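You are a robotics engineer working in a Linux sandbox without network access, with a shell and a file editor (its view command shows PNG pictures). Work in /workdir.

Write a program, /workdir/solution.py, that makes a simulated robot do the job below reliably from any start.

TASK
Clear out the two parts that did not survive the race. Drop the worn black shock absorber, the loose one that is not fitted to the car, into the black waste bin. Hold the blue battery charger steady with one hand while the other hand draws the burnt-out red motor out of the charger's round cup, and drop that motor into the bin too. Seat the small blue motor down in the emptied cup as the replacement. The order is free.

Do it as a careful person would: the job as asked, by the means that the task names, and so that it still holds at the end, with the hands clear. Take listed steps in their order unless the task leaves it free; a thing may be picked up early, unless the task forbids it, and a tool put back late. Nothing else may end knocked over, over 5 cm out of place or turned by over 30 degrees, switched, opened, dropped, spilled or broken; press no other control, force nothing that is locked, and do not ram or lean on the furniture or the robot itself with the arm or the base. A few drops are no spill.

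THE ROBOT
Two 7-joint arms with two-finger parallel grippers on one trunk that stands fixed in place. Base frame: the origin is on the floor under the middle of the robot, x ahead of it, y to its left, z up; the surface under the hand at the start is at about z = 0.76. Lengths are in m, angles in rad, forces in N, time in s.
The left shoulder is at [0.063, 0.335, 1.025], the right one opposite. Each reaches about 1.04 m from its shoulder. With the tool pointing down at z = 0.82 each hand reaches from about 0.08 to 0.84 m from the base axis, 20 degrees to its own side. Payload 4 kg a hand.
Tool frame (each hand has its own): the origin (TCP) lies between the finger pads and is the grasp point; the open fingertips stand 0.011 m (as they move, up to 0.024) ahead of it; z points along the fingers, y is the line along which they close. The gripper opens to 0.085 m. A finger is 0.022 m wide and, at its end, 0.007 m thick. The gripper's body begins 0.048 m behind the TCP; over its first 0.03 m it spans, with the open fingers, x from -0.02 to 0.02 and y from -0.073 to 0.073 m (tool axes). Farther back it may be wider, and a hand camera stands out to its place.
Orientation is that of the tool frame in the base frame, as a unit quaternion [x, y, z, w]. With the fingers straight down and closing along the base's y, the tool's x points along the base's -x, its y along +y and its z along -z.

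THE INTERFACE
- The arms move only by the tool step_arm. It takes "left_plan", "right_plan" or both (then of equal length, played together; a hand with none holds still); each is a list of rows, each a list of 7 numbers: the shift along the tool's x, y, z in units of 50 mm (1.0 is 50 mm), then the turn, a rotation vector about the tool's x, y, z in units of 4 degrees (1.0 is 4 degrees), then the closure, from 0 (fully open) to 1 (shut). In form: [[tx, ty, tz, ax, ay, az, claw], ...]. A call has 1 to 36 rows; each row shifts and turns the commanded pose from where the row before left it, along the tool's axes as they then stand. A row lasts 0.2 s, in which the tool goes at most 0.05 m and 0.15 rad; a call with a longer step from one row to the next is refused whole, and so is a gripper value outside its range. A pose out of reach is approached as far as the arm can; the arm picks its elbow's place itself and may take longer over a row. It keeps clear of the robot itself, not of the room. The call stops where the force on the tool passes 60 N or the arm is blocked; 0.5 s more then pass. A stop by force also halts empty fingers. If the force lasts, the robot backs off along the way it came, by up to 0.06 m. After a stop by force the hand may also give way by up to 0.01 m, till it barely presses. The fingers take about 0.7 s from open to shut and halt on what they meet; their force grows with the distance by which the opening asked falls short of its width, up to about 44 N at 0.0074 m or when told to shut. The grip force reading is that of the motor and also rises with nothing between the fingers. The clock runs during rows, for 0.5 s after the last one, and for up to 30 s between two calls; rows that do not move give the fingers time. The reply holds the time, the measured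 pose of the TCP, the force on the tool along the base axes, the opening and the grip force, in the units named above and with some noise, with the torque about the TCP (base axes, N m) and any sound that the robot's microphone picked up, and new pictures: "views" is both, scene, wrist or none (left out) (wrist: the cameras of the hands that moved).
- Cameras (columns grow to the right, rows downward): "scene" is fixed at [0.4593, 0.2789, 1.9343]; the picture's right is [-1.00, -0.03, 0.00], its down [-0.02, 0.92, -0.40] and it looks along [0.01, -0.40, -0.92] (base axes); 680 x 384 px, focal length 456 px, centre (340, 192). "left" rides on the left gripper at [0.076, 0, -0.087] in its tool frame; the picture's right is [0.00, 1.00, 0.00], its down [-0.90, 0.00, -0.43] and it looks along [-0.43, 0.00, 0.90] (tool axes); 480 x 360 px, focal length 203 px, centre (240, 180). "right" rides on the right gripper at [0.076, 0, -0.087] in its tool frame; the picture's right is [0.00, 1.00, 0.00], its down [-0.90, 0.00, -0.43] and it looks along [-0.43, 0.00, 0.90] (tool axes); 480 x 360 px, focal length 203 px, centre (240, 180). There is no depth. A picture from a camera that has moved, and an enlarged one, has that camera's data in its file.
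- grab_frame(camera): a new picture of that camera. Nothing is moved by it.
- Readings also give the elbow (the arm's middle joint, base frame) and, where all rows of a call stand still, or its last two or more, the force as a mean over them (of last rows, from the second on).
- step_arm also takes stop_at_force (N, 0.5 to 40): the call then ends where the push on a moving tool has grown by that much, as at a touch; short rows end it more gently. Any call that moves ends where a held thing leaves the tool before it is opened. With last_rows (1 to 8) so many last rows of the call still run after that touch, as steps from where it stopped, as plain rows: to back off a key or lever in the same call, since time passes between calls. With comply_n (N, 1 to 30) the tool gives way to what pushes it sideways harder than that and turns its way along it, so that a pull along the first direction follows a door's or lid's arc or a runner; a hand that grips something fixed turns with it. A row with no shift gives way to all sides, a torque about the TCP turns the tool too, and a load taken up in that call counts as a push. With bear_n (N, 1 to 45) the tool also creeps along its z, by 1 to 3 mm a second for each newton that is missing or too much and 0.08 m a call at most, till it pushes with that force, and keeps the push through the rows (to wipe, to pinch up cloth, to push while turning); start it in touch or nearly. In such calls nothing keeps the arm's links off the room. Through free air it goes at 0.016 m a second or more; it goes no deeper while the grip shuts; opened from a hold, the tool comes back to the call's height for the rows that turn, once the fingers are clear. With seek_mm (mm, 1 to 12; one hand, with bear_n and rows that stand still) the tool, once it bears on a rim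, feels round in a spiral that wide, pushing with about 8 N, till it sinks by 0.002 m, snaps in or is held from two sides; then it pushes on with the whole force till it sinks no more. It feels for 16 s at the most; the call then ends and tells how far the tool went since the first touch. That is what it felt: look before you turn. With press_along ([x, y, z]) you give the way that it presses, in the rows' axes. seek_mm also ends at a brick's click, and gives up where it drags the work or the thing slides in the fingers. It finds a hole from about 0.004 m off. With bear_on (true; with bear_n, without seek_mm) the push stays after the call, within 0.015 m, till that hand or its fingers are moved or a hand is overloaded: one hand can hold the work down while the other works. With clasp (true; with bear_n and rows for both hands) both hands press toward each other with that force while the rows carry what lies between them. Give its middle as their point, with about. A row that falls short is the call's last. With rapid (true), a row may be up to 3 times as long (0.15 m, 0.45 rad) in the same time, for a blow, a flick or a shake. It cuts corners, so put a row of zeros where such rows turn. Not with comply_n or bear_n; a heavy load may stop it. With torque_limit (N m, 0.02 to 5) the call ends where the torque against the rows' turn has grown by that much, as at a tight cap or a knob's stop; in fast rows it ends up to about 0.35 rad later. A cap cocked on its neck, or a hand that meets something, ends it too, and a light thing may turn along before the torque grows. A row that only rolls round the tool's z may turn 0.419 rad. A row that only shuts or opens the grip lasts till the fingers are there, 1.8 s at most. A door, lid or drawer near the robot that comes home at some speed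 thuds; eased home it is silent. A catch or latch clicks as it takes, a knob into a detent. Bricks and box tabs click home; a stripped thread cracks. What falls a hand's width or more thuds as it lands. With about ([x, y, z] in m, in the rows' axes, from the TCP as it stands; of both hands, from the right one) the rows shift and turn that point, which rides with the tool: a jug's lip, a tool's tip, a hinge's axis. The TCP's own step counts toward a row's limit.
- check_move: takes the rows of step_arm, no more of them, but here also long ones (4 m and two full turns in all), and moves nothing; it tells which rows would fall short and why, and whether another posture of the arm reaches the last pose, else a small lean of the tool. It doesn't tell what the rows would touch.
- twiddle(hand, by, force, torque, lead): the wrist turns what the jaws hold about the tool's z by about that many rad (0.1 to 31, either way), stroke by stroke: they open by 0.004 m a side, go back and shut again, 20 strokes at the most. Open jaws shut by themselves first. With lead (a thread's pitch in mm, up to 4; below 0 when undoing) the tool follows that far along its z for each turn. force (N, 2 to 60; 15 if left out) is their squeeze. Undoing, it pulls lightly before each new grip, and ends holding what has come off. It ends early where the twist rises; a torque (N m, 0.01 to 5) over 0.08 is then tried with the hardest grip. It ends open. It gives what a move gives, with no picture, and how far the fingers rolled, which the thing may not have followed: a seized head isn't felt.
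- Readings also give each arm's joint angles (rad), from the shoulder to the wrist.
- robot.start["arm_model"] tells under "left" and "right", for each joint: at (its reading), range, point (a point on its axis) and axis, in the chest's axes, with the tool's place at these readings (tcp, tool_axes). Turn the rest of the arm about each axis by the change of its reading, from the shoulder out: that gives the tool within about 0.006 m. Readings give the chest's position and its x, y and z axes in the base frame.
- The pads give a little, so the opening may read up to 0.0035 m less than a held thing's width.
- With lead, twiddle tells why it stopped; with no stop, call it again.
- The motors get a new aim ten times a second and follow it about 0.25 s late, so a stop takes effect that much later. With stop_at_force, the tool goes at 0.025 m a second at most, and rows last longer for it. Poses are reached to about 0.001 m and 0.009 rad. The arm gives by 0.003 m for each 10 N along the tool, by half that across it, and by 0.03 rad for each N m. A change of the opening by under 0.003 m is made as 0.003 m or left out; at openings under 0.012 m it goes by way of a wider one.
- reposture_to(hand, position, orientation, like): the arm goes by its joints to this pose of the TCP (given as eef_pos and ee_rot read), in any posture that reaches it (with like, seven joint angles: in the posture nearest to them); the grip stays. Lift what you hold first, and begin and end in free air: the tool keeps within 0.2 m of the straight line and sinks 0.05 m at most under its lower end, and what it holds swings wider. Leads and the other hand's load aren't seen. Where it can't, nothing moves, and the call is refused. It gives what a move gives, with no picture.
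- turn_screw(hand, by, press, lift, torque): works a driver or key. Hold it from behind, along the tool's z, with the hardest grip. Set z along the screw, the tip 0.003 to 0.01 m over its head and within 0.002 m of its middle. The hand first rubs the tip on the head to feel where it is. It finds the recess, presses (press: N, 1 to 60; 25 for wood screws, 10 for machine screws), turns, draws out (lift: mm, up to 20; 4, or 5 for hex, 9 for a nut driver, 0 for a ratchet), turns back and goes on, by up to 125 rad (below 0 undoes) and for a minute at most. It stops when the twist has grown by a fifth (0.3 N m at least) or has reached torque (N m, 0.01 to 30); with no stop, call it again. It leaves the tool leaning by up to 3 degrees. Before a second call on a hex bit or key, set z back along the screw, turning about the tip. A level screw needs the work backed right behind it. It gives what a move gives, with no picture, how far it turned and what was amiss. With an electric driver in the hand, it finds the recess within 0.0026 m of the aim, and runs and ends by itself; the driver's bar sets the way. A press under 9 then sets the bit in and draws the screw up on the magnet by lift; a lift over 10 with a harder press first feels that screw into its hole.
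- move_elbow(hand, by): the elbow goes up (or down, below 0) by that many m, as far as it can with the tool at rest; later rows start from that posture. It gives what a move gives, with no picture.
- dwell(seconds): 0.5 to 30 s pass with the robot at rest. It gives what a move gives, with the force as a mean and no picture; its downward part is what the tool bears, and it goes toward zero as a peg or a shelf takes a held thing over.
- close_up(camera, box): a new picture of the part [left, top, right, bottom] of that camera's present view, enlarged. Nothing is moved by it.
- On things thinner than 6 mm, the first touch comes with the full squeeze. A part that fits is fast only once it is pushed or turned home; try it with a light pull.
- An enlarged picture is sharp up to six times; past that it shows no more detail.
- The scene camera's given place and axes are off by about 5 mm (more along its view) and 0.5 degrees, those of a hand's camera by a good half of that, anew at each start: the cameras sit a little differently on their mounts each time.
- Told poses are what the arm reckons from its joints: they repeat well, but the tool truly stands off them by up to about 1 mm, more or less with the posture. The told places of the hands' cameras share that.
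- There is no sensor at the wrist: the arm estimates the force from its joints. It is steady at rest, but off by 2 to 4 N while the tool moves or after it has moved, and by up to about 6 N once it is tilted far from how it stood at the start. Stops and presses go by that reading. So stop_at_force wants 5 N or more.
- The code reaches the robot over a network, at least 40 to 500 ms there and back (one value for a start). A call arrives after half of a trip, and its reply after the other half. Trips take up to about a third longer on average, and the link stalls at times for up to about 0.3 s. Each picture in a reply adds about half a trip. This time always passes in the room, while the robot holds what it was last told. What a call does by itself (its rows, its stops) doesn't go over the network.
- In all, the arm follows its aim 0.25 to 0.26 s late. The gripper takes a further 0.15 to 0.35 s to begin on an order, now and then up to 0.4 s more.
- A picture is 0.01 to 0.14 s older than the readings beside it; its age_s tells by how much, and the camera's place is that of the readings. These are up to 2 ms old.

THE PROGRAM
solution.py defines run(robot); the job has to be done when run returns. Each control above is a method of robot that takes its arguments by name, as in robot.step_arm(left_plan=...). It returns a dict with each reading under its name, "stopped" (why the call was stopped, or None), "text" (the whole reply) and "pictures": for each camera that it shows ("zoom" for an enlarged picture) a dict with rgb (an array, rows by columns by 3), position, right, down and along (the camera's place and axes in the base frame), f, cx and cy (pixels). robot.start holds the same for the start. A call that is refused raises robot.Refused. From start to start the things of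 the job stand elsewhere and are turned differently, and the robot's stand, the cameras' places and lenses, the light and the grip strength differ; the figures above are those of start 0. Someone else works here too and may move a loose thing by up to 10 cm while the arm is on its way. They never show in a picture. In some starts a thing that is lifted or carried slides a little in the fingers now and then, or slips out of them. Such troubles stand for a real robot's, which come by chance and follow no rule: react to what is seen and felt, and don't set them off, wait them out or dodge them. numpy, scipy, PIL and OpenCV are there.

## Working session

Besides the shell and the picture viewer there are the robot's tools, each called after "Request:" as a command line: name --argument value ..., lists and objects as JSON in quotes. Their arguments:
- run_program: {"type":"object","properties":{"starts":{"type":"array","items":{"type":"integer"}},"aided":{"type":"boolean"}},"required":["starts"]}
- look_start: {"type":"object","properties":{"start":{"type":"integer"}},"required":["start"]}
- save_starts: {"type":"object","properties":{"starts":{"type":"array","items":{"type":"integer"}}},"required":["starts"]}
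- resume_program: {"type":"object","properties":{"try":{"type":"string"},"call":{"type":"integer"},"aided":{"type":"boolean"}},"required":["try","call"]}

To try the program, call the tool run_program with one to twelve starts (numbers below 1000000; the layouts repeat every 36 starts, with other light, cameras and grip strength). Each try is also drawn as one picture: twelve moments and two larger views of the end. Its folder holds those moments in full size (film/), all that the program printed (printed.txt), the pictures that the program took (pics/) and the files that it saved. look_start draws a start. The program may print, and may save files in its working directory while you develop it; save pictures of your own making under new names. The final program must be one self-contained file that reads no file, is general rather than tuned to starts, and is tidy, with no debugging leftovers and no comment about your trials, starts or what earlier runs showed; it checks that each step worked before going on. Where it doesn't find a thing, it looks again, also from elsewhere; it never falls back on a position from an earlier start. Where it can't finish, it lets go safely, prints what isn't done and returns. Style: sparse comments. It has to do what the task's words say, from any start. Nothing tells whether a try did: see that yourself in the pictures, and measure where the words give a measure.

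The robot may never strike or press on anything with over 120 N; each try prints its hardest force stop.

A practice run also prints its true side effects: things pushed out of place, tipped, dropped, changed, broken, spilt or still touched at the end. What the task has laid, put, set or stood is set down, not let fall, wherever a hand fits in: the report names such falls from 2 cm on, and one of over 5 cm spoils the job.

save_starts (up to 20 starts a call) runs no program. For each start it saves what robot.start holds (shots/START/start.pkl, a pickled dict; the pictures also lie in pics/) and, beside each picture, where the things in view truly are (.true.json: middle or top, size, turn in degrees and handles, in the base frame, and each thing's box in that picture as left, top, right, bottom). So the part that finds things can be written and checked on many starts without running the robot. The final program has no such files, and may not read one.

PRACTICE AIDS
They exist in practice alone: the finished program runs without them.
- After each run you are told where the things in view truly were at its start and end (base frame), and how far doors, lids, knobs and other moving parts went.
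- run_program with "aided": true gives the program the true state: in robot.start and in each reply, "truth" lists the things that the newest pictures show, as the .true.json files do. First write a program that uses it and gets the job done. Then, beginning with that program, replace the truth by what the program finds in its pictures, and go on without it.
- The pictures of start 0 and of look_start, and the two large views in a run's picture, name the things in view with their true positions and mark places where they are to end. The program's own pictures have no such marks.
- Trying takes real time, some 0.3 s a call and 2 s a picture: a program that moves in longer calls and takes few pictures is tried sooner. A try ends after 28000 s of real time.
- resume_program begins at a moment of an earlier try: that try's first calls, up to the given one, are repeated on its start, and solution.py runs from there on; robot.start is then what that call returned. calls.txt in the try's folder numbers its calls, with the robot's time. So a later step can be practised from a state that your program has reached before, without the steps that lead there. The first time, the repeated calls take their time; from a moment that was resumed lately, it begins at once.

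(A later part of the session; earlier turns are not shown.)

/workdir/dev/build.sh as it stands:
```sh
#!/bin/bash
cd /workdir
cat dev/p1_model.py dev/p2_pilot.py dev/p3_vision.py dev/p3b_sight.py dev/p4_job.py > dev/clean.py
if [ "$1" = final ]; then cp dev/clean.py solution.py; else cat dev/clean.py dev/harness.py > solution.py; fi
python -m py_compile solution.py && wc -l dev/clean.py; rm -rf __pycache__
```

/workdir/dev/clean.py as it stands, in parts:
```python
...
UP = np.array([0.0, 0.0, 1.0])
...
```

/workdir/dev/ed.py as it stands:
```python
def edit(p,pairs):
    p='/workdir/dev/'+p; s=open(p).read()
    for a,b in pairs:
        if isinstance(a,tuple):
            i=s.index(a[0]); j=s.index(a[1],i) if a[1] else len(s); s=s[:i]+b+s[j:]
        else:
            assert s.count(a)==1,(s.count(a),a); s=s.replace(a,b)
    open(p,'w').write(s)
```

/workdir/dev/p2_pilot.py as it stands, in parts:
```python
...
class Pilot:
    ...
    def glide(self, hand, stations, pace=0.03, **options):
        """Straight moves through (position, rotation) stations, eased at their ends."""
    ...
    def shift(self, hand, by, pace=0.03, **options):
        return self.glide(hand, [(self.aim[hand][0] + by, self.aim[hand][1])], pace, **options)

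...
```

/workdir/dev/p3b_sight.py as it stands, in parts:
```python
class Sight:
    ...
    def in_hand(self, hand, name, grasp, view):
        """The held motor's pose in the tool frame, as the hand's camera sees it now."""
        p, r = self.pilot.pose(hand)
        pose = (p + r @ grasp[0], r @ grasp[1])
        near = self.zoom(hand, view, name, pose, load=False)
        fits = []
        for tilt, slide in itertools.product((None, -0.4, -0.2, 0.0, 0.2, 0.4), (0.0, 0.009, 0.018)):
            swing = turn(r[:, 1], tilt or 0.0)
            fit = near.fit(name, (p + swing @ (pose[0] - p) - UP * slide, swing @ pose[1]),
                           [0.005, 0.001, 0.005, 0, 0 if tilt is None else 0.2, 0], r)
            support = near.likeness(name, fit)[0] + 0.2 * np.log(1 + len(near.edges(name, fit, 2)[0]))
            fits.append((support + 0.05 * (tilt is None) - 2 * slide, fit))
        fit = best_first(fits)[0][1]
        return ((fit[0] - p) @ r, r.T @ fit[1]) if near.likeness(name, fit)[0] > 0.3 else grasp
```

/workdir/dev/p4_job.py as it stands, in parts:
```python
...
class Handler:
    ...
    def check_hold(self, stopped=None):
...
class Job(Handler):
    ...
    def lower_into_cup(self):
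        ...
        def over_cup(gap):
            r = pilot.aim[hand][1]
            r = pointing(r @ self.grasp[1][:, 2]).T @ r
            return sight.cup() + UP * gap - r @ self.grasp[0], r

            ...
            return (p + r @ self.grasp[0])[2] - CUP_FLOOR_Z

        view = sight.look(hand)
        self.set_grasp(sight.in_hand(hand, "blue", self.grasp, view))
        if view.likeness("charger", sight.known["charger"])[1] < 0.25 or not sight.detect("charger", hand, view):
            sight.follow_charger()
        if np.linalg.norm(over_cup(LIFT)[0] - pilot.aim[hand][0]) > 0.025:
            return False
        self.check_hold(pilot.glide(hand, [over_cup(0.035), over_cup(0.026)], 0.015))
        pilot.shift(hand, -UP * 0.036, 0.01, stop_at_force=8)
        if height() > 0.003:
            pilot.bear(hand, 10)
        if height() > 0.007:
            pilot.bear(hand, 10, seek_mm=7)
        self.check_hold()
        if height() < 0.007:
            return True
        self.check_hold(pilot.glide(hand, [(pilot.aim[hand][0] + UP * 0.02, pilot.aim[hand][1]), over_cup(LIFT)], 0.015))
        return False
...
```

```bash
cd /workdir/dev; cat > /tmp/e.py <<'EOF'
from ed import edit
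edit('p3b_sight.py',[("support + 0.05 * (tilt is None) - 2 * slide","support + 0.1 * (tilt is None) - 3 * slide")])
edit('p4_job.py',[("""        self.check_hold(pilot.glide(hand, [over_cup(0.035), over_cup(0.026)], 0.015))
        pilot.shift(hand, -UP * 0.036, 0.01, stop_at_force=8)
""","""        self.check_hold(pilot.glide(hand, [over_cup(0.045)], 0.015))
        pilot.shift(hand, -UP * 0.055, 0.01, stop_at_force=8)
""")])
EOF
PYTHONPATH=. python /tmp/e.py; ./build.sh; cat p2_pilot.py
```

```text
1845 dev/clean.py


class Trouble(Exception):
    """A step that did not work; it may be tried anew."""


class NoWay(Trouble):
    """No clear move was found, and none was made."""


class Missing(Trouble):
    """A thing was searched for in vain."""


class Upset(Trouble):
    """The thing was moved, or has slipped out of the fingers."""


def other(hand):
    return HANDS[hand == "left"]


def between(p0, r0, p1, r1, shares):
    """Poses (pose, step) at these shares of the straight way from one pose to another."""
    p0, p1 = np.broadcast_arrays(np.atleast_2d(p0), np.atleast_2d(p1))
    r0, r1 = (np.array(np.broadcast_to(r, (len(p0), 3, 3))) for r in (r0, r1))
    twist = Rotation.from_matrix(r0.transpose(0, 2, 1) @ r1).as_rotvec()[:, None] * shares[:, None]
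    turned = Rotation.from_rotvec(twist.reshape(-1, 3)).as_matrix().reshape(len(p0), -1, 3, 3)
    return p0[:, None] + (p1 - p0)[:, None] * shares[:, None], r0[:, None] @ turned


def joint_line(a, b):
    return np.linspace(a, b, int(np.max(np.abs(b - a) * [1, 1, 0.8, 0.8, 0.5, 0.5, 0.2]) / 0.025) + 2)


class Pilot:
    """Moves the arms clear of the room and of each other."""

    def __init__(self, robot):
        self.robot, self.state = robot, robot.start
        chest, axes = np.array(self.state["chest position"]), np.array(self.state["chest axes"])
        self.arms = {h: Arm(robot.start["arm_model"][h], chest, axes) for h in HANDS}
        self.aim = {h: self.pose(h) for h in HANDS}
        self.claw = dict.fromkeys(HANDS, 0.0)
        self.load = {h: np.empty((0, 5)) for h in HANDS}
        self.busy = None
        self.trunk = [post(self.arms[h].points[0], 0.045, 1.0) for h in HANDS]
        self.trunk += [post(chest[:2] - [0.08, 0], 0.05, 1.9), post(chest[:2] - [0.03, 0], 0.13, 1.9, 1.58)]
        self.random = np.random.default_rng(0)

    def pose(self, hand):
        return np.array(self.state[hand + "_eef_pos"]), Rotation.from_quat(self.state[hand + "_ee_rot"]).as_matrix()

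    def joints(self, hand):
        return np.array(self.state[hand + "_joint angles"])

    def width(self, hand):
        return float(np.clip(self.state[hand + "_width"], 0, OPEN))

    def force(self, hand):
        return np.array(self.state[hand + "_force"])

    def balls(self, hand):
        return np.vstack([hand_balls(self.width(hand)), self.load[hand]])

    def body(self, hand, q=None):
        return self.arms[hand].body(self.joints(hand) if q is None else q, self.balls(hand))

    def clearance(self, hand, q, solids, balls=None, both=None):
        """Room to spare in each posture. The other arm counts when it is busy, or as told."""
        flat = np.reshape(q, (-1, 7))
        centres, radii, wanted = self.arms[hand].body(flat, self.balls(hand) if balls is None else balls)
        spare = (distance_to(solids, centres) - radii - wanted).min(1)
        spare = np.minimum(spare, (distance_to(self.trunk, centres[:, 8:]) - radii[8:]).min(1) - 0.02)
        if self.busy == other(hand) if both is None else both:
            mate, mate_radii, _ = self.body(other(hand))
            spare = np.minimum(spare, gap_between(centres, radii, mate[0], mate_radii) - 0.012)
        return spare.reshape(np.shape(q)[:-1])

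    def call(self, tool, **arguments):
        try:
            reply = getattr(self.robot, tool)(**arguments)
        except self.robot.Refused as refusal:
            raise NoWay(f"{tool} was refused: {refusal}") from None
        if "left_eef_pos" in reply:
            self.state = reply
        return reply

    def rows(self, hand, positions, rotations, **options):
        """Steps through the poses, a row each. Returns why it stopped early, if it did."""
        for first in range(0, len(positions), 36):
            (p, r), plan = self.aim[hand], []
            for p1, r1 in zip(positions[first:first + 36], rotations[first:first + 36]):
                twist = np.degrees(Rotation.from_matrix(r.T @ r1).as_rotvec()) / 4
                plan.append([float(v) for v in (*(r.T @ (p1 - p) / 0.05), *twist, self.claw[hand])])
                p, r = p1, r1
            stopped = self.call("step_arm", **{hand + "_plan": plan}, views="none", **options)["stopped"]
            adrift = np.linalg.norm(self.pose(hand)[0] - p) > 0.003 and np.linalg.norm(self.force(hand)) < 8
            short = "short" in self.state["text"]
            self.aim[hand] = self.pose(hand) if stopped or short or adrift or "bear_n" in options else (p, r)
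            if stopped:
                return stopped
        return None

    def glide(self, hand, stations, pace=0.03, **options):
        """Straight moves through (position, rotation) stations, eased at their ends."""
        positions, rotations = [], []
        for (p0, r0), (p1, r1) in itertools.pairwise([self.aim[hand], *stations]):
            length = max(np.linalg.norm(p1 - p0) / pace, Rotation.from_matrix(r0.T @ r1).magnitude() / 0.11)
            count = int(1.3 * length) + 1
            shares = np.arange(1, count + 1) / count
            p, r = between(p0, r0, p1, r1, shares - 0.3 * np.sin(2 * np.pi * shares) / (2 * np.pi))
            positions += list(p[0])
            rotations += list(r[0])
        return self.rows(hand, positions, rotations, **options)

    def shift(self, hand, by, pace=0.03, **options):
        return self.glide(hand, [(self.aim[hand][0] + by, self.aim[hand][1])], pace, **options)

    def stay(self, hand, count=1, **options):
        return self.rows(hand, [self.aim[hand][0]] * count, [self.aim[hand][1]] * count, **options)

    def grip(self, hand, width):
        self.claw[hand] = float(1 - width / OPEN)
        self.stay(hand)
        return self.width(hand)

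    def bear(self, hand, force, count=4, **options):
        down = [float(v) for v in self.aim[hand][1].T @ -UP]
        return self.stay(hand, count, bear_n=force, press_along=down, **options)

    def route(self, hand, goal, solids, both):
        """Joint-space corners of a clear way to the goal posture, or None."""
        arm, start = self.arms[hand], self.joints(hand)
        nodes = start + (goal - start) * self.random.uniform(0, 1, (900, 1))
        nodes += self.random.normal(size=nodes.shape) * self.random.uniform(0.05, 0.7, (900, 1))
        nodes[:, 1] -= self.random.uniform(0, 0.4, 900)
        nodes = nodes[arm.slack(nodes) > 0.1]
        room = self.clearance(hand, nodes, solids, both=both)
        ends = self.clearance(hand, [start, goal], solids, both=both)
        for margin in (0.035, 0.015, 0.0):
            corners = np.vstack([start, goal, nodes[room > margin + 0.01][:250]])
            cost = np.linalg.norm((corners[:, None] - corners) * [1, 1, 0.7, 0.7, 0.4, 0.4, 0.2], axis=2) + 0.15
            tried = {}
            for _ in range(120):
                before = dijkstra(cost, indices=1, return_predecessors=True)[1]
                if before[0] < 0:
                    break
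                way = [0]
                while way[-1] != 1:
                    way.append(before[way[-1]])
                for edge in itertools.pairwise(way):
                    if edge not in tried:
                        line = joint_line(*corners[list(edge)])
                        off = np.linalg.norm(line[:, None] - corners[:2], axis=2)
                        wanted = np.minimum(margin, (ends - 0.003 + 0.04 * off).min(1))
                        tried[edge] = np.all(self.clearance(hand, line, solids, both=both) >= wanted)
                    if not tried[edge]:
                        cost[edge] = cost[edge[::-1]] = 0
                        break
                else:
                    return corners[way]
        return None

    def swing(self, hand, a, b, depth=0):
        """Goes from posture a to b by the joints, in halves where that is too wide a move for one call."""
        p, r, _, _ = self.arms[hand].forward(np.linspace(a, b, 15))
        stray = np.linalg.norm(p - np.linspace(p[0], p[-1], 15), axis=1).max()
        if depth == 4 or (stray < 0.1 and p[:, 2].min() > min(p[0, 2], p[-1, 2]) - 0.03):
            try:
                stopped = self.call("reposture_to", hand=hand, position=p[-1].tolist(), like=b.tolist(),
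                                    orientation=Rotation.from_matrix(r[-1]).as_quat().tolist())["stopped"]
            except NoWay:
                if depth == 4:
                    raise
            else:
                self.aim[hand] = self.pose(hand) if stopped else (p[-1], r[-1])
                if stopped:
                    raise Trouble(f"the {hand} arm was stopped: {stopped}")
                return
        self.swing(hand, a, (a + b) / 2, depth + 1)
        self.swing(hand, (a + b) / 2, b, depth + 1)

    def travel(self, hand, goal, solids, then=()):
        """Goes to a posture through free air; the other arm makes way for that and for the postures in then."""
        ahead = np.reshape([goal, *then], (-1, 7))
        way = None
        if self.busy == other(hand) or self.clearance(hand, ahead, solids[:0], both=True).min() > 0.05:
            way = self.route(hand, goal, solids, True)
        if way is None and self.busy is None:
            way = self.route(hand, goal, solids, False)
            if way is not None:
                swept = np.vstack([joint_line(a, b) for a, b in itertools.pairwise(way)] + [ahead])
                self.make_way(other(hand), swept, solids)
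        if way is None:
            raise NoWay(f"there is no clear way for the {hand} arm")
        for a, b in itertools.pairwise(way):
            self.swing(hand, a, b)

    def make_way(self, hand, swept, solids):
        """Parks this arm, if it is in the way of the postures that the other one is going to pass."""
        mate, radii, _ = self.body(other(hand), swept[np.linspace(0, len(swept) - 1, 24).astype(int)])
        mate = mate.reshape(-1, 3), np.tile(radii, 24)
        if gap_between(*self.body(hand)[:2], *mate)[0] < 0.04:
            self.park(hand, solids, mate)

    def park(self, hand, solids, mate=None):
        """Raises the hand beside its shoulder, away from the other arm or from the balls in mate."""
        arm, side = self.arms[hand], 1 if hand == "left" else -1
        if mate is None:
            centres, radii, _ = self.body(other(hand))
            mate = centres[0], radii
        bearing, reach, height, spin, tilt = grid(side * np.radians(np.arange(-20, 121, 20)), [0.28, 0.38], [1.2, 1.3, 1.4],
                                                  np.radians([-120, -60, 0, 60, 120]), [0, 0.6])
        spots = arm.shoulder * [1, 1, 0] + heading(bearing) * (reach + 0.3 * tilt)[:, None] + UP * height[:, None]
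        q, _ = arm.postures(spots, leaning(bearing, tilt, spin), (0.0, -0.6 * side, 0.6 * side))
        room = np.minimum(gap_between(*self.body(hand, q)[:2], *mate), self.clearance(hand, q, solids, both=True))
        merit = 20 * np.minimum(room, 0.12) - np.linalg.norm((q - self.joints(hand)) * 0.5, axis=1)
        for k in [k for k in np.argsort(-merit) if room[k] > 0.025 and arm.slack(q[k]) > 0.1][:40:8]:
            way = self.route(hand, q[k], solids, True)
            if way is not None:
                for a, b in itertools.pairwise(way):
                    self.swing(hand, a, b)
                return
        raise NoWay(f"the {hand} arm cannot make way")
```

Request:
run_program --starts '[179,167,207,155,148,150,153,154,152,161,159,157]' --aided true

```text
start 179: the program ran to its end; ended at 175 s after 97 calls; force stops 0; side effects: none; picture: runs/034_start179/film.png
truly, at the start (base frame, m): shock absorber middle [0.934, -0.078, 0.781], turned -90.0 degrees; waste bin middle [0.466, -0.209, 0.895], turned -72.0 degrees; battery charger middle [0.665, 0.076, 0.79], turned 8.0 degrees; electric motor middle [0.723, 0.062, 0.829], turned 8.0 degrees; electric motor middle [0.998, 0.159, 0.8], turned -22.0 degrees; charger motor cup top [0.723, 0.061, 0.802], turned 8.0 degrees
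truly, at the end (base frame, m): waste bin middle [0.466, -0.21, 0.895], turned -72.0 degrees; battery charger middle [0.665, 0.076, 0.79], turned 8.0 degrees; electric motor middle [0.724, 0.061, 0.829], turned -27.0 degrees; charger motor cup top [0.723, 0.061, 0.802], turned 8.0 degrees; motor shaft middle [0.724, 0.061, 0.836], turned to -0.0 degrees (shut 0.0, open 360.0); charger mode dial middle [0.628, 0.016, 0.81], turned to 0.0 degrees (shut 0.0, open 120.0); charger start key middle [0.677, 0.022, 0.802], slid to -0.0 (shut 0.0, open 0.002)
truly, parts that move: motor shaft turns from 0 (shut) to 360 (open) degrees: -0 at the start, -0 to 0.1 on the way, -0 at the end; motor shaft turns from 0 (shut) to 360 (open) degrees: -0 at the start, -0 to -0 on the way, -0 at the end; motor shaft turns from 0 (shut) to 360 (open) degrees: 0 at the start, 0 to 0 on the way, 0 at the end; charger mode dial turns from 0 (shut) to 120 (open) degrees: 0 at the start, 0 to 0 on the way, 0 at the end; front right car wheel turns from 0 (shut) to 360 (open) degrees: -0 at the start, -0 to -0 on the way, -0 at the end; front suspension arm turns from 0 (shut) to 6 (open) degrees: -0 at the start, -0 to -0 on the way, -0 at the end; charger start key slides from 0 (shut) to 2 (open) mm: -0 at the start, -0 to -0 on the way, -0 at the end; front suspension arm turns from 0 (shut) to 6 (open) degrees: -0 at the start, -0 to -0 on the way, -0 at the end
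Done: the shock absorber and the red motor are in the bin, and the blue motor is in the cup.

start 167: the program ran to its end; ended at 172 s after 93 calls; force stops 0; side effects: none; picture: runs/034_start167/film.png
truly, at the start (base frame, m): shock absorber middle [0.884, -0.128, 0.781], turned -90.0 degrees; waste bin middle [0.369, -0.281, 0.895], turned 20.0 degrees; battery charger middle [0.6, 0.036, 0.79], turned -107.0 degrees; electric motor middle [0.563, -0.01, 0.829], turned -107.0 degrees; electric motor middle [0.857, 0.106, 0.8], turned 171.0 degrees; charger motor cup top [0.563, -0.01, 0.802], turned -107.0 degrees
truly, at the end (base frame, m): waste bin middle [0.369, -0.281, 0.895], turned 20.0 degrees; battery charger middle [0.6, 0.036, 0.79], turned -107.0 degrees; electric motor middle [0.564, -0.01, 0.829], turned 171.0 degrees; charger motor cup top [0.563, -0.01, 0.802], turned -107.0 degrees; charger mode dial middle [0.561, 0.095, 0.81], turned to 0.0 degrees (shut 0.0, open 120.0); motor shaft middle [0.564, -0.01, 0.836], turned to 0.0 degrees (shut 0.0, open 360.0); charger start key middle [0.546, 0.047, 0.802], slid to -0.0 (shut 0.0, open 0.002); battery pack middle [0.555, -0.62, 0.771], turned -94.0 degrees
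truly, parts that move: lower washers drawer slides from 0 (shut) to 125 (open) mm: 0 at the start, 0 to 0 on the way, 0 at the end; motor shaft turns from 0 (shut) to 360 (open) degrees: -0 at the start, -0 to 0.4 on the way, 0 at the end; charger mode dial turns from 0 (shut) to 120 (open) degrees: 0 at the start, 0 to 0 on the way, 0 at the end; charger start key slides from 0 (shut) to 2 (open) mm: -0 at the start, -0 to -0 on the way, -0 at the end; motor shaft turns from 0 (shut) to 360 (open) degrees: 0 at the start, 0 to 0 on the way, 0 at the end; motor shaft turns from 0 (shut) to 360 (open) degrees: -0 at the start, -0 to -0 on the way, -0 at the end; front right car wheel turns from 0 (shut) to 360 (open) degrees: -0 at the start, -0 to -0 on the way, -0 at the end; front suspension arm turns from 0 (shut) to 6 (open) degrees: -0 at the start, -0 to -0 on the way, -0 at the end
Done: the shock absorber and the red motor are in the bin, and the blue motor is in the cup.

start 207: the program ran to its end; ended at 177 s after 98 calls; force stops 0; side effects: none; picture: runs/034_start207/film.png
truly, at the start (base frame, m): shock absorber middle [0.884, -0.028, 0.781], turned -90.0 degrees; waste bin middle [0.431, -0.204, 0.895], turned -77.0 degrees; battery charger middle [0.701, 0.114, 0.79], turned 93.0 degrees; electric motor middle [0.719, 0.17, 0.829], turned 93.0 degrees; electric motor middle [0.992, 0.262, 0.8], turned 7.0 degrees; charger motor cup top [0.72, 0.17, 0.802], turned 93.0 degrees
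truly, at the end (base frame, m): shock absorber middle [0.447, -0.221, 0.772], turned -67.0 degrees; waste bin middle [0.431, -0.203, 0.895], turned -77.0 degrees; battery charger middle [0.701, 0.114, 0.79], turned 93.0 degrees; electric motor middle [0.456, -0.151, 0.782], turned 176.0 degrees; electric motor middle [0.721, 0.171, 0.829], turned 27.0 degrees; charger motor cup top [0.72, 0.17, 0.802], turned 93.0 degrees; motor shaft middle [0.721, 0.171, 0.836], turned to -0.0 degrees (shut 0.0, open 360.0); battery charger cord middle [0.722, 0.13, 0.806]; charger mode dial middle [0.757, 0.072, 0.81], turned to 0.0 degrees (shut 0.0, open 120.0); charger start key middle [0.755, 0.122, 0.802], slid to -0.0 (shut 0.0, open 0.002)
truly, parts that move: charger mode dial turns from 0 (shut) to 120 (open) degrees: 0 at the start, 0 to 0 on the way, 0 at the end; lower washers drawer slides from 0 (shut) to 125 (open) mm: 0 at the start, 0 to 0 on the way, 0 at the end; motor shaft turns from 0 (shut) to 360 (open) degrees: 0 at the start, 0 to 0 on the way, 0 at the end; charger start key slides from 0 (shut) to 2 (open) mm: -0 at the start, -0 to -0 on the way, -0 at the end; motor shaft turns from 0 (shut) to 360 (open) degrees: 0 at the start, 0 to 0 on the way, 0 at the end; front right car wheel turns from 0 (shut) to 360 (open) degrees: -0 at the start, -0 to -0 on the way, -0 at the end; right steering hub turns from -18 (shut) to 18 (open) degrees: -0 at the start, -0 to -0 on the way, -0 at the end; motor shaft turns from 0 (shut) to 360 (open) degrees: 0 at the start, -8.3 to 0 on the way, -0 at the end
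Done: the shock absorber and the red motor are in the bin, and the blue motor is in the cup.

start 155: the program ran to its end; ended at 201 s after 97 calls; force stops 0; side effects: none; picture: runs/034_start155/film.png
truly, at the start (base frame, m): shock absorber middle [0.884, -0.078, 0.781], turned -90.0 degrees; waste bin middle [0.393, -0.214, 0.895], turned 35.0 degrees; battery charger middle [0.593, 0.116, 0.79], turned -50.0 degrees; electric motor middle [0.611, 0.06, 0.829], turned -50.0 degrees; electric motor middle [0.86, 0.194, 0.8], turned -19.0 degrees; charger motor cup top [0.611, 0.06, 0.802], turned -50.0 degrees
truly, at the end (base frame, m): shock absorber middle [0.386, -0.234, 0.772], turned -87.0 degrees; waste bin middle [0.395, -0.215, 0.895], turned 35.0 degrees; battery charger middle [0.593, 0.116, 0.79], turned -50.0 degrees; electric motor middle [0.461, -0.227, 0.794], turned -16.0 degrees; electric motor middle [0.611, 0.06, 0.829], turned -24.0 degrees; charger motor cup top [0.611, 0.059, 0.802], turned -50.0 degrees; motor shaft middle [0.611, 0.06, 0.836], turned to 0.0 degrees (shut 0.0, open 360.0); charger mode dial middle [0.523, 0.116, 0.81], turned to 0.0 degrees (shut 0.0, open 120.0); charger start key middle [0.554, 0.077, 0.802], slid to -0.0 (shut 0.0, open 0.002); front right car wheel middle [0.706, -0.177, 0.793], turned to -0.0 degrees (shut 0.0, open 360.0); right steering hub middle [0.709, -0.193, 0.792], turned to -0.0 degrees (shut -18.0, open 18.0); front suspension arm middle [0.701, -0.212, 0.782], turned to -0.0 degrees (shut 0.0, open 6.0); aerial nut middle [0.803, -0.258, 0.823], turned -90.0 degrees
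truly, parts that move: lower washers drawer slides from 0 (shut) to 125 (open) mm: 0 at the start, 0 to 0 on the way, 0 at the end; upper washers drawer slides from 0 (shut) to 125 (open) mm: 0 at the start, 0 to 0 on the way, 0 at the end; upper bearings drawer slides from 0 (shut) to 125 (open) mm: 0 at the start, 0 to 0 on the way, 0 at the end; lower bearings drawer slides from 0 (shut) to 125 (open) mm: 0 at the start, 0 to 0 on the way, 0 at the end; lower wheel nuts drawer slides from 0 (shut) to 125 (open) mm: 0 at the start, 0 to 0 on the way, 0 at the end; motor shaft turns from 0 (shut) to 360 (open) degrees: -0 at the start, -1.4 to -0 on the way, 0 at the end; charger mode dial turns from 0 (shut) to 120 (open) degrees: 0 at the start, 0 to 0 on the way, 0 at the end; charger start key slides from 0 (shut) to 2 (open) mm: -0 at the start, -0 to -0 on the way, -0 at the end
Done: the shock absorber and the red motor are in the bin, and the blue motor is in the cup.

start 148: the program ran to its end; ended at 175 s after 94 calls; force stops 0; side effects: none; picture: runs/034_start148/film.png
truly, at the start (base frame, m): shock absorber middle [0.884, -0.078, 0.781], turned -90.0 degrees; waste bin middle [0.354, -0.206, 0.895], turned 104.0 degrees; battery charger middle [0.685, 0.027, 0.79], turned 9.0 degrees; electric motor middle [0.743, 0.014, 0.829], turned 9.0 degrees; electric motor middle [0.99, 0.169, 0.8], turned -31.0 degrees; charger motor cup top [0.743, 0.014, 0.802], turned 9.0 degrees
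truly, at the end (base frame, m): shock absorber middle [0.33, -0.159, 0.772], turned -67.0 degrees; waste bin middle [0.354, -0.206, 0.895], turned 105.0 degrees; battery charger middle [0.685, 0.027, 0.79], turned 9.0 degrees; electric motor middle [0.33, -0.25, 0.782], turned -23.0 degrees; electric motor middle [0.744, 0.014, 0.829], turned 2.0 degrees; charger motor cup top [0.743, 0.014, 0.802], turned 9.0 degrees; charger mode dial middle [0.649, -0.034, 0.81], turned to 0.0 degrees (shut 0.0, open 120.0); motor shaft middle [0.744, 0.014, 0.836], turned to -0.0 degrees (shut 0.0, open 360.0); front right car wheel middle [0.706, -0.177, 0.793], turned to -0.0 degrees (shut 0.0, open 360.0); right steering hub middle [0.709, -0.193, 0.792], turned to -0.0 degrees (shut -18.0, open 18.0); charger start key middle [0.699, -0.026, 0.802], slid to -0.0 (shut 0.0, open 0.002); front suspension arm middle [0.701, -0.212, 0.782], turned to -0.0 degrees (shut 0.0, open 6.0)
truly, parts that move: lower washers drawer slides from 0 (shut) to 125 (open) mm: 0 at the start, 0 to 0 on the way, 0 at the end; motor shaft turns from 0 (shut) to 360 (open) degrees: 0 at the start, 0 to 0 on the way, 0 at the end; motor shaft turns from 0 (shut) to 360 (open) degrees: -0 at the start, -0 to -0 on the way, -0 at the end; charger mode dial turns from 0 (shut) to 120 (open) degrees: 0 at the start, 0 to 0 on the way, 0 at the end; motor shaft turns from 0 (shut) to 360 (open) degrees: 0 at the start, 0 to 0.3 on the way, -0 at the end; charger start key slides from 0 (shut) to 2 (open) mm: -0 at the start, -0 to -0 on the way, -0 at the end; front right car wheel turns from 0 (shut) to 360 (open) degrees: -0 at the start, -0 to -0 on the way, -0 at the end; right steering hub turns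 from -18 (shut) to 18 (open) degrees: -0 at the start, -0 to -0 on the way, -0 at the end
Done: the shock absorber and the red motor are in the bin, and the blue motor is in the cup.

start 150: the program ran to its end; ended at 179 s after 101 calls; force stops 0; side effects: none; picture: runs/034_start150/film.png
truly, at the start (base frame, m): shock absorber middle [0.884, -0.128, 0.781], turned -90.0 degrees; waste bin middle [0.437, -0.133, 0.895], turned 53.0 degrees; battery charger middle [0.708, 0.027, 0.79], turned 95.0 degrees; electric motor middle [0.725, 0.084, 0.829], turned 95.0 degrees; electric motor middle [0.865, 0.17, 0.8], turned -91.0 degrees; charger motor cup top [0.725, 0.083, 0.802], turned 95.0 degrees
truly, at the end (base frame, m): shock absorber middle [0.367, -0.115, 0.772], turned 58.0 degrees; waste bin middle [0.438, -0.132, 0.895], turned 53.0 degrees; battery charger middle [0.708, 0.027, 0.79], turned 95.0 degrees; electric motor middle [0.467, -0.09, 0.782], turned -25.0 degrees; electric motor middle [0.725, 0.083, 0.829], turned -91.0 degrees; charger motor cup top [0.725, 0.083, 0.802], turned 95.0 degrees; motor shaft middle [0.725, 0.083, 0.836], turned to 0.0 degrees (shut 0.0, open 360.0); battery charger cord middle [0.733, 0.034, 0.808]; front right car wheel middle [0.706, -0.227, 0.793], turned to -0.0 degrees (shut 0.0, open 360.0); charger mode dial middle [0.766, -0.013, 0.81], turned to 0.0 degrees (shut 0.0, open 120.0); charger start key middle [0.763, 0.037, 0.802], slid to -0.0 (shut 0.0, open 0.002); front suspension arm middle [0.701, -0.262, 0.782], turned to -0.0 degrees (shut 0.0, open 6.0)
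truly, parts that move: charger mode dial turns from 0 (shut) to 120 (open) degrees: 0 at the start, 0 to 0 on the way, 0 at the end; front right car wheel turns from 0 (shut) to 360 (open) degrees: -0 at the start, -0 to -0 on the way, -0 at the end; charger start key slides from 0 (shut) to 2 (open) mm: -0 at the start, -0 to -0 on the way, -0 at the end; motor shaft turns from 0 (shut) to 360 (open) degrees: 0 at the start, -7.2 to 0 on the way, 0 at the end; motor shaft turns from 0 (shut) to 360 (open) degrees: 0 at the start, 0 to 0 on the way, 0 at the end; motor shaft turns from 0 (shut) to 360 (open) degrees: -0 at the start, -0 to -0 on the way, -0 at the end; front suspension arm turns from 0 (shut) to 6 (open) degrees: -0 at the start, -0 to -0 on the way, -0 at the end; front suspension arm turns from 0 (shut) to 6 (open) degrees: -0 at the start, -0 to -0 on the way, -0 at the end
Done: the shock absorber and the red motor are in the bin, and the blue motor is in the cup.

start 153: the program ran to its end; ended at 209 s after 96 calls; force stops 0; side effects: none; picture: runs/034_start153/film.png
truly, at the start (base frame, m): shock absorber middle [0.884, -0.128, 0.781], turned -90.0 degrees; waste bin middle [0.378, -0.165, 0.895], turned 120.0 degrees; battery charger middle [0.643, -0.013, 0.79], turned -180.0 degrees; electric motor middle [0.588, 0.009, 0.829], turned -180.0 degrees; electric motor middle [0.932, 0.083, 0.8], turned -95.0 degrees; charger motor cup top [0.588, 0.009, 0.802], turned -180.0 degrees
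truly, at the end (base frame, m): waste bin middle [0.378, -0.165, 0.895], turned 120.0 degrees; battery charger middle [0.643, -0.013, 0.79], turned -180.0 degrees; electric motor middle [0.372, -0.172, 0.791], turned -116.0 degrees; electric motor middle [0.589, 0.008, 0.829], turned -107.0 degrees; motor shaft middle [0.589, 0.008, 0.836], turned to 0.0 degrees (shut 0.0, open 360.0); charger plug middle [0.607, -0.157, 0.781], turned -90.0 degrees; charger start key middle [0.638, 0.042, 0.802], slid to -0.0 (shut 0.0, open 0.002); charger mode dial middle [0.688, 0.041, 0.81], turned to 0.0 degrees (shut 0.0, open 120.0); battery charger cord middle [0.536, -0.135, 0.778]; front right car wheel middle [0.706, -0.227, 0.793], turned to -0.0 degrees (shut 0.0, open 360.0); front suspension arm middle [0.701, -0.262, 0.782], turned to -0.0 degrees (shut 0.0, open 6.0)
truly, parts that move: charger mode dial turns from 0 (shut) to 120 (open) degrees: 0 at the start, 0 to 0 on the way, 0 at the end; charger start key slides from 0 (shut) to 2 (open) mm: -0 at the start, -0 to -0 on the way, -0 at the end; motor shaft turns from 0 (shut) to 360 (open) degrees: -0 at the start, -0 to -0 on the way, 0 at the end; front right car wheel turns from 0 (shut) to 360 (open) degrees: -0 at the start, -0 to -0 on the way, -0 at the end; front suspension arm turns from 0 (shut) to 6 (open) degrees: -0 at the start, -0 to -0 on the way, -0 at the end; right steering hub turns from -18 (shut) to 18 (open) degrees: -0 at the start, -0 to -0 on the way, -0 at the end; front suspension arm turns from 0 (shut) to 6 (open) degrees: -0 at the start, -0 to -0 on the way, -0 at the end; front suspension arm turns from 0 (shut) to 6 (open) degrees: -0 at the start, -0 to -0 on the way, -0 at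 the end
Done: the shock absorber and the red motor are in the bin, and the blue motor is in the cup.

start 154: the program ran to its end; ended at 262 s after 153 calls; force stops 0; side effects: none; picture: runs/034_start154/film.png
truly, at the start (base frame, m): shock absorber middle [0.834, -0.078, 0.781], turned -90.0 degrees; waste bin middle [0.402, -0.286, 0.895], turned 89.0 degrees; battery charger middle [0.606, 0.071, 0.79], turned -149.0 degrees; electric motor middle [0.548, 0.061, 0.829], turned -149.0 degrees; electric motor middle [0.781, -0.026, 0.8], turned -4.0 degrees; charger motor cup top [0.548, 0.061, 0.802], turned -149.0 degrees
truly, at the end (base frame, m): shock absorber middle [0.375, -0.317, 0.771], turned 56.0 degrees; waste bin middle [0.402, -0.286, 0.895], turned 89.0 degrees; battery charger middle [0.606, 0.071, 0.79], turned -149.0 degrees; electric motor middle [0.398, -0.255, 0.782], turned -156.0 degrees; electric motor middle [0.548, 0.061, 0.829], turned -9.0 degrees; charger motor cup top [0.548, 0.061, 0.802], turned -149.0 degrees; motor shaft middle [0.548, 0.061, 0.836], turned to -0.0 degrees (shut 0.0, open 360.0); charger mode dial middle [0.617, 0.14, 0.81], turned to 0.0 degrees (shut 0.0, open 120.0); charger start key middle [0.573, 0.115, 0.802], slid to -0.0 (shut 0.0, open 0.002); upper washers drawer middle [0.93, 0.319, 1.008], slid to 0.0 (shut 0.0, open 0.125); battery charger cord middle [0.696, 0.006, 0.794]
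truly, parts that move: charger mode dial turns from 0 (shut) to 120 (open) degrees: 0 at the start, 0 to 0 on the way, 0 at the end; motor shaft turns from 0 (shut) to 360 (open) degrees: 0 at the start, 0 to 0 on the way, -0 at the end; charger start key slides from 0 (shut) to 2 (open) mm: -0 at the start, -0 to -0 on the way, -0 at the end; motor shaft turns from 0 (shut) to 360 (open) degrees: 0 at the start, 0 to 0 on the way, 0 at the end; motor shaft turns from 0 (shut) to 360 (open) degrees: 0 at the start, 0 to 0 on the way, 0 at the end; front right car wheel turns from 0 (shut) to 360 (open) degrees: -0 at the start, -0 to -0 on the way, -0 at the end; motor shaft turns from 0 (shut) to 360 (open) degrees: 0 at the start, 0 to 0 on the way, 0 at the end; front left car wheel turns from 0 (shut) to 360 (open) degrees: -0 at the start, -0 to -0 on the way, -0 at the end
Done: the shock absorber and the red motor are in the bin, and the blue motor is in the cup.

start 152: the program ran to its end; ended at 203 s after 95 calls; force stops 0; side effects: none; picture: runs/034_start152/film.png
truly, at the start (base frame, m): shock absorber middle [0.516, 0.028, 0.781], turned 90.0 degrees; waste bin middle [0.947, 0.228, 0.895], turned -104.0 degrees; battery charger middle [0.749, -0.161, 0.79], turned 135.0 degrees; electric motor middle [0.726, -0.107, 0.829], turned 135.0 degrees; electric motor middle [0.408, -0.275, 0.8], turned 28.0 degrees; charger motor cup top [0.726, -0.107, 0.802], turned 135.0 degrees; upper washers drawer middle [0.42, -0.369, 1.008], slid to 0.0 (shut 0.0, open 0.125); lower washers drawer middle [0.42, -0.369, 0.935], slid to 0.0 (shut 0.0, open 0.125); upper wheel nuts drawer middle [0.42, -0.466, 1.008], slid to 0.0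 (shut 0.0, open 0.125); hex driver middle [0.363, -0.139, 0.849], turned 86.0 degrees; hex driver middle [0.365, -0.119, 0.849], turned 86.0 degrees; hex driver middle [0.367, -0.099, 0.849], turned 86.0 degrees; hex driver middle [0.368, -0.078, 0.849], turned 86.0 degrees; hex driver middle [0.373, -0.017, 0.849], turned 86.0 degrees; hex driver middle [0.37, -0.058, 0.849], turned 86.0 degrees; hex driver middle [0.371, -0.038, 0.849], turned 86.0 degrees
truly, at the end (base frame, m): shock absorber middle [0.974, 0.227, 0.772], turned -7.0 degrees; waste bin middle [0.931, 0.213, 0.895], turned -102.0 degrees; battery charger middle [0.749, -0.161, 0.79], turned 135.0 degrees; electric motor middle [0.991, 0.173, 0.782], turned 142.0 degrees; electric motor middle [0.727, -0.107, 0.829], turned 77.0 degrees; charger motor cup top [0.726, -0.107, 0.802], turned 135.0 degrees; motor shaft middle [0.727, -0.107, 0.836], turned to 0.0 degrees (shut 0.0, open 360.0); charger start key middle [0.784, -0.119, 0.802], slid to -0.0 (shut 0.0, open 0.002); charger mode dial middle [0.819, -0.155, 0.81], turned to 0.0 degrees (shut 0.0, open 120.0); battery charger cord middle [0.604, -0.112, 0.79]; charger plug middle [0.52, -0.098, 0.794], turned 93.0 degrees; front right car wheel middle [0.694, 0.127, 0.793], turned to -0.0 degrees (shut 0.0, open 360.0); front suspension arm middle [0.699, 0.162, 0.782], turned to -0.0 degrees (shut 0.0, open 6.0); digital caliper middle [0.467, -0.063, 0.798], turned 91.0 degrees; plastic pit board middle [0.46, -0.127, 0.767], turned 90.0 degrees; small sealed box middle [0.431, -0.061, 0.786], turned 90.0 degrees
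truly, parts that move: upper washers drawer slides from 0 (shut) to 125 (open) mm: 0 at the start, 0 to 0 on the way, 0 at the end; lower washers drawer slides from 0 (shut) to 125 (open) mm: 0 at the start, 0 to 0 on the way, 0 at the end; upper wheel nuts drawer slides from 0 (shut) to 125 (open) mm: 0 at the start, 0 to 0 on the way, 0 at the end; charger mode dial turns from 0 (shut) to 120 (open) degrees: 0 at the start, 0 to 0 on the way, 0 at the end; upper bearings drawer slides from 0 (shut) to 125 (open) mm: 0 at the start, 0 to 0 on the way, 0 at the end; motor shaft turns from 0 (shut) to 360 (open) degrees: -0 at the start, -0 to 4.8 on the way, 0 at the end; charger start key slides from 0 (shut) to 2 (open) mm: -0 at the start, -0 to -0 on the way, -0 at the end; front right car wheel turns from 0 (shut) to 360 (open) degrees: -0 at the start, -0 to -0 on the way, -0 at the end
Stopped: the left arm cannot make way.
Done: the shock absorber and the red motor are in the bin, and the blue motor is in the cup.

start 161: the program ran to its end; ended at 182 s after 98 calls; force stops 0; side effects: none; picture: runs/034_start161/film.png
truly, at the start (base frame, m): shock absorber middle [0.516, 0.128, 0.781], turned 90.0 degrees; waste bin middle [0.957, 0.159, 0.895], turned -30.0 degrees; battery charger middle [0.7, -0.08, 0.79], turned 90.0 degrees; electric motor middle [0.722, -0.025, 0.829], turned 90.0 degrees; electric motor middle [0.369, -0.178, 0.8], turned -167.0 degrees; charger motor cup top [0.722, -0.025, 0.802], turned 90.0 degrees; upper washers drawer middle [0.42, -0.269, 1.008], slid to 0.0 (shut 0.0, open 0.125); upper wheel nuts drawer middle [0.42, -0.366, 1.008], slid to 0.0 (shut 0.0, open 0.125); lower washers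 drawer middle [0.42, -0.269, 0.935], slid to 0.0 (shut 0.0, open 0.125); lower wheel nuts drawer middle [0.42, -0.366, 0.935], slid to 0.0 (shut 0.0, open 0.125); drive pins drawer middle [0.42, -0.463, 1.008], slid to 0.0 (shut 0.0, open 0.125); upper bearings drawer middle [0.42, -0.269, 0.862], slid to 0.0 (shut 0.0, open 0.125); hex driver middle [0.373, 0.083, 0.849], turned 86.0 degrees; hex driver middle [0.371, 0.063, 0.849], turned 86.0 degrees; shocks drawer middle [0.42, -0.463, 0.935], slid to 0.0 (shut 0.0, open 0.125); upper spur gears drawer middle [0.42, -0.366, 0.862], slid to 0.0 (shut 0.0, open 0.125)
truly, at the end (base frame, m): shock absorber middle [0.998, 0.154, 0.771], turned 26.0 degrees; waste bin middle [0.957, 0.159, 0.895], turned -30.0 degrees; battery charger middle [0.7, -0.08, 0.79], turned 90.0 degrees; electric motor middle [0.976, 0.102, 0.782], turned 140.0 degrees; electric motor middle [0.722, -0.026, 0.829], turned -167.0 degrees; charger motor cup top [0.722, -0.025, 0.802], turned 90.0 degrees; upper wheel nuts drawer middle [0.42, -0.366, 1.008], slid to 0.0 (shut 0.0, open 0.125); upper washers drawer middle [0.42, -0.269, 1.008], slid to 0.0 (shut 0.0, open 0.125); drive pins drawer middle [0.42, -0.463, 1.008], slid to 0.0 (shut 0.0, open 0.125); lower wheel nuts drawer middle [0.42, -0.366, 0.935], slid to 0.0 (shut 0.0, open 0.125); upper screws drawer middle [0.42, -0.56, 1.008], slid to 0.0 (shut 0.0, open 0.125); lower washers drawer middle [0.42, -0.269, 0.935], slid to 0.0 (shut 0.0, open 0.125); shocks drawer middle [0.42, -0.463, 0.935], slid to 0.0 (shut 0.0, open 0.125)
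truly, parts that move: upper washers drawer slides from 0 (shut) to 125 (open) mm: 0 at the start, 0 to 0 on the way, 0 at the end; upper wheel nuts drawer slides from 0 (shut) to 125 (open) mm: 0 at the start, 0 to 0 on the way, 0 at the end; lower washers drawer slides from 0 (shut) to 125 (open) mm: 0 at the start, 0 to 0 on the way, 0 at the end; lower wheel nuts drawer slides from 0 (shut) to 125 (open) mm: 0 at the start, 0 to 0 on the way, 0 at the end; drive pins drawer slides from 0 (shut) to 125 (open) mm: 0 at the start, 0 to 0 on the way, 0 at the end; upper bearings drawer slides from 0 (shut) to 125 (open) mm: 0 at the start, 0 to 0 on the way, 0 at the end; shocks drawer slides from 0 (shut) to 125 (open) mm: 0 at the start, 0 to 0 on the way, 0 at the end; upper spur gears drawer slides from 0 (shut) to 125 (open) mm: 0 at the start, 0 to 0 on the way, 0 at the end
Done: the shock absorber and the red motor are in the bin, and the blue motor is in the cup.

start 159: the program ran to its end; ended at 187 s after 107 calls; force stops 0; side effects: none; picture: runs/034_start159/film.png
truly, at the start (base frame, m): shock absorber middle [0.783, -0.101, 0.769], turned 3.0 degrees; waste bin middle [0.408, -0.281, 0.895], turned 65.0 degrees; battery charger middle [0.508, 0.066, 0.79], turned -38.0 degrees; electric motor middle [0.537, 0.014, 0.829], turned -38.0 degrees; electric motor middle [0.919, 0.164, 0.8], turned -56.0 degrees; charger motor cup top [0.537, 0.014, 0.802], turned -38.0 degrees; charger mode dial middle [0.439, 0.052, 0.81], turned to 0.0 degrees (shut 0.0, open 120.0)
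truly, at the end (base frame, m): waste bin middle [0.408, -0.281, 0.895], turned 65.0 degrees; battery charger middle [0.508, 0.066, 0.79], turned -38.0 degrees; electric motor middle [0.538, 0.014, 0.829], turned -56.0 degrees; charger motor cup top [0.537, 0.014, 0.802], turned -38.0 degrees; spray bottle trigger middle [0.835, -0.522, 0.985], turned to -0.0 degrees (shut 0.0, open 20.0); oil bottle cap middle [0.755, -0.53, 0.863], turned -90.0 degrees; motor shaft middle [0.538, 0.014, 0.836], turned to -0.0 degrees (shut 0.0, open 360.0); measuring cup middle [0.67, -0.525, 0.79], turned -90.0 degrees; charger mode dial middle [0.439, 0.052, 0.81], turned to 0.0 degrees (shut 0.0, open 120.0); upper washers drawer middle [0.93, 0.319, 1.008], slid to 0.0 (shut 0.0, open 0.125); shock oil bottle middle [0.755, -0.53, 0.814], turned -90.0 degrees; battery pack middle [0.575, -0.56, 0.771], turned -87.0 degrees; charger start key middle [0.478, 0.02, 0.802], slid to -0.0 (shut 0.0, open 0.002); battery charger cord middle [0.701, 0.066, 0.79]; battery pack middle [0.505, -0.57, 0.771], turned -94.0 degrees; spray bottle middle [0.872, -0.522, 0.895], turned 0.0 degrees
truly, parts that move: charger mode dial turns from 0 (shut) to 120 (open) degrees: 0 at the start, 0 to 0 on the way, 0 at the end; motor shaft turns from 0 (shut) to 360 (open) degrees: -0 at the start, -0 to -0 on the way, -0 at the end; charger start key slides from 0 (shut) to 2 (open) mm: -0 at the start, -0 to -0 on the way, -0 at the end; front right car wheel turns from 0 (shut) to 360 (open) degrees: -0 at the start, -0 to -0 on the way, -0 at the end; right steering hub turns from -18 (shut) to 18 (open) degrees: -0 at the start, -0 to -0 on the way, -0 at the end; front suspension arm turns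 from 0 (shut) to 6 (open) degrees: -0 at the start, -0 to -0 on the way, -0 at the end; front left car wheel turns from 0 (shut) to 360 (open) degrees: -0 at the start, -0 to -0 on the way, -0 at the end; front suspension arm turns from 0 (shut) to 6 (open) degrees: -0 at the start, -0 to -0 on the way, -0 at the end
Done: the shock absorber and the red motor are in the bin, and the blue motor is in the cup.

start 157: the program ran to its end; ended at 158 s after 97 calls; force stops 0; side effects: none; picture: runs/034_start157/film.png
truly, at the start (base frame, m): shock absorber middle [0.834, -0.128, 0.781], turned -90.0 degrees; waste bin middle [0.329, -0.308, 0.895], turned 93.0 degrees; battery charger middle [0.595, 0.059, 0.79], turned -124.0 degrees; electric motor middle [0.546, 0.026, 0.829], turned -124.0 degrees; electric motor middle [0.854, 0.147, 0.8], turned 147.0 degrees; charger motor cup top [0.546, 0.026, 0.802], turned -124.0 degrees
truly, at the end (base frame, m): waste bin middle [0.328, -0.309, 0.895], turned 93.0 degrees; battery charger middle [0.595, 0.059, 0.79], turned -124.0 degrees; electric motor middle [0.546, 0.026, 0.829], turned 147.0 degrees; charger motor cup top [0.546, 0.026, 0.802], turned -124.0 degrees; motor shaft middle [0.547, 0.026, 0.836], turned to 0.0 degrees (shut 0.0, open 360.0); charger mode dial middle [0.576, 0.127, 0.81], turned to 0.0 degrees (shut 0.0, open 120.0); charger start key middle [0.547, 0.086, 0.802], slid to -0.0 (shut 0.0, open 0.002); upper washers drawer middle [0.93, 0.269, 1.008], slid to 0.0 (shut 0.0, open 0.125); lower washers drawer middle [0.93, 0.269, 0.935], slid to 0.0 (shut 0.0, open 0.125)
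truly, parts that move: lower washers drawer slides from 0 (shut) to 125 (open) mm: 0 at the start, 0 to 0 on the way, 0 at the end; motor shaft turns from 0 (shut) to 360 (open) degrees: 0 at the start, 0 to 2 on the way, 0 at the end; charger mode dial turns from 0 (shut) to 120 (open) degrees: 0 at the start, 0 to 0 on the way, 0 at the end; charger start key slides from 0 (shut) to 2 (open) mm: -0 at the start, -0 to -0 on the way, -0 at the end; motor shaft turns from 0 (shut) to 360 (open) degrees: -0 at the start, -0 to -0 on the way, -0 at the end; motor shaft turns from 0 (shut) to 360 (open) degrees: 0 at the start, 0 to 0 on the way, 0 at the end; front right car wheel turns from 0 (shut) to 360 (open) degrees: -0 at the start, -0 to -0 on the way, -0 at the end; upper bearings drawer slides from 0 (shut) to 125 (open) mm: 0 at the start, 0 to 0 on the way, 0 at the end
Done: the shock absorber and the red motor are in the bin, and the blue motor is in the cup.
```

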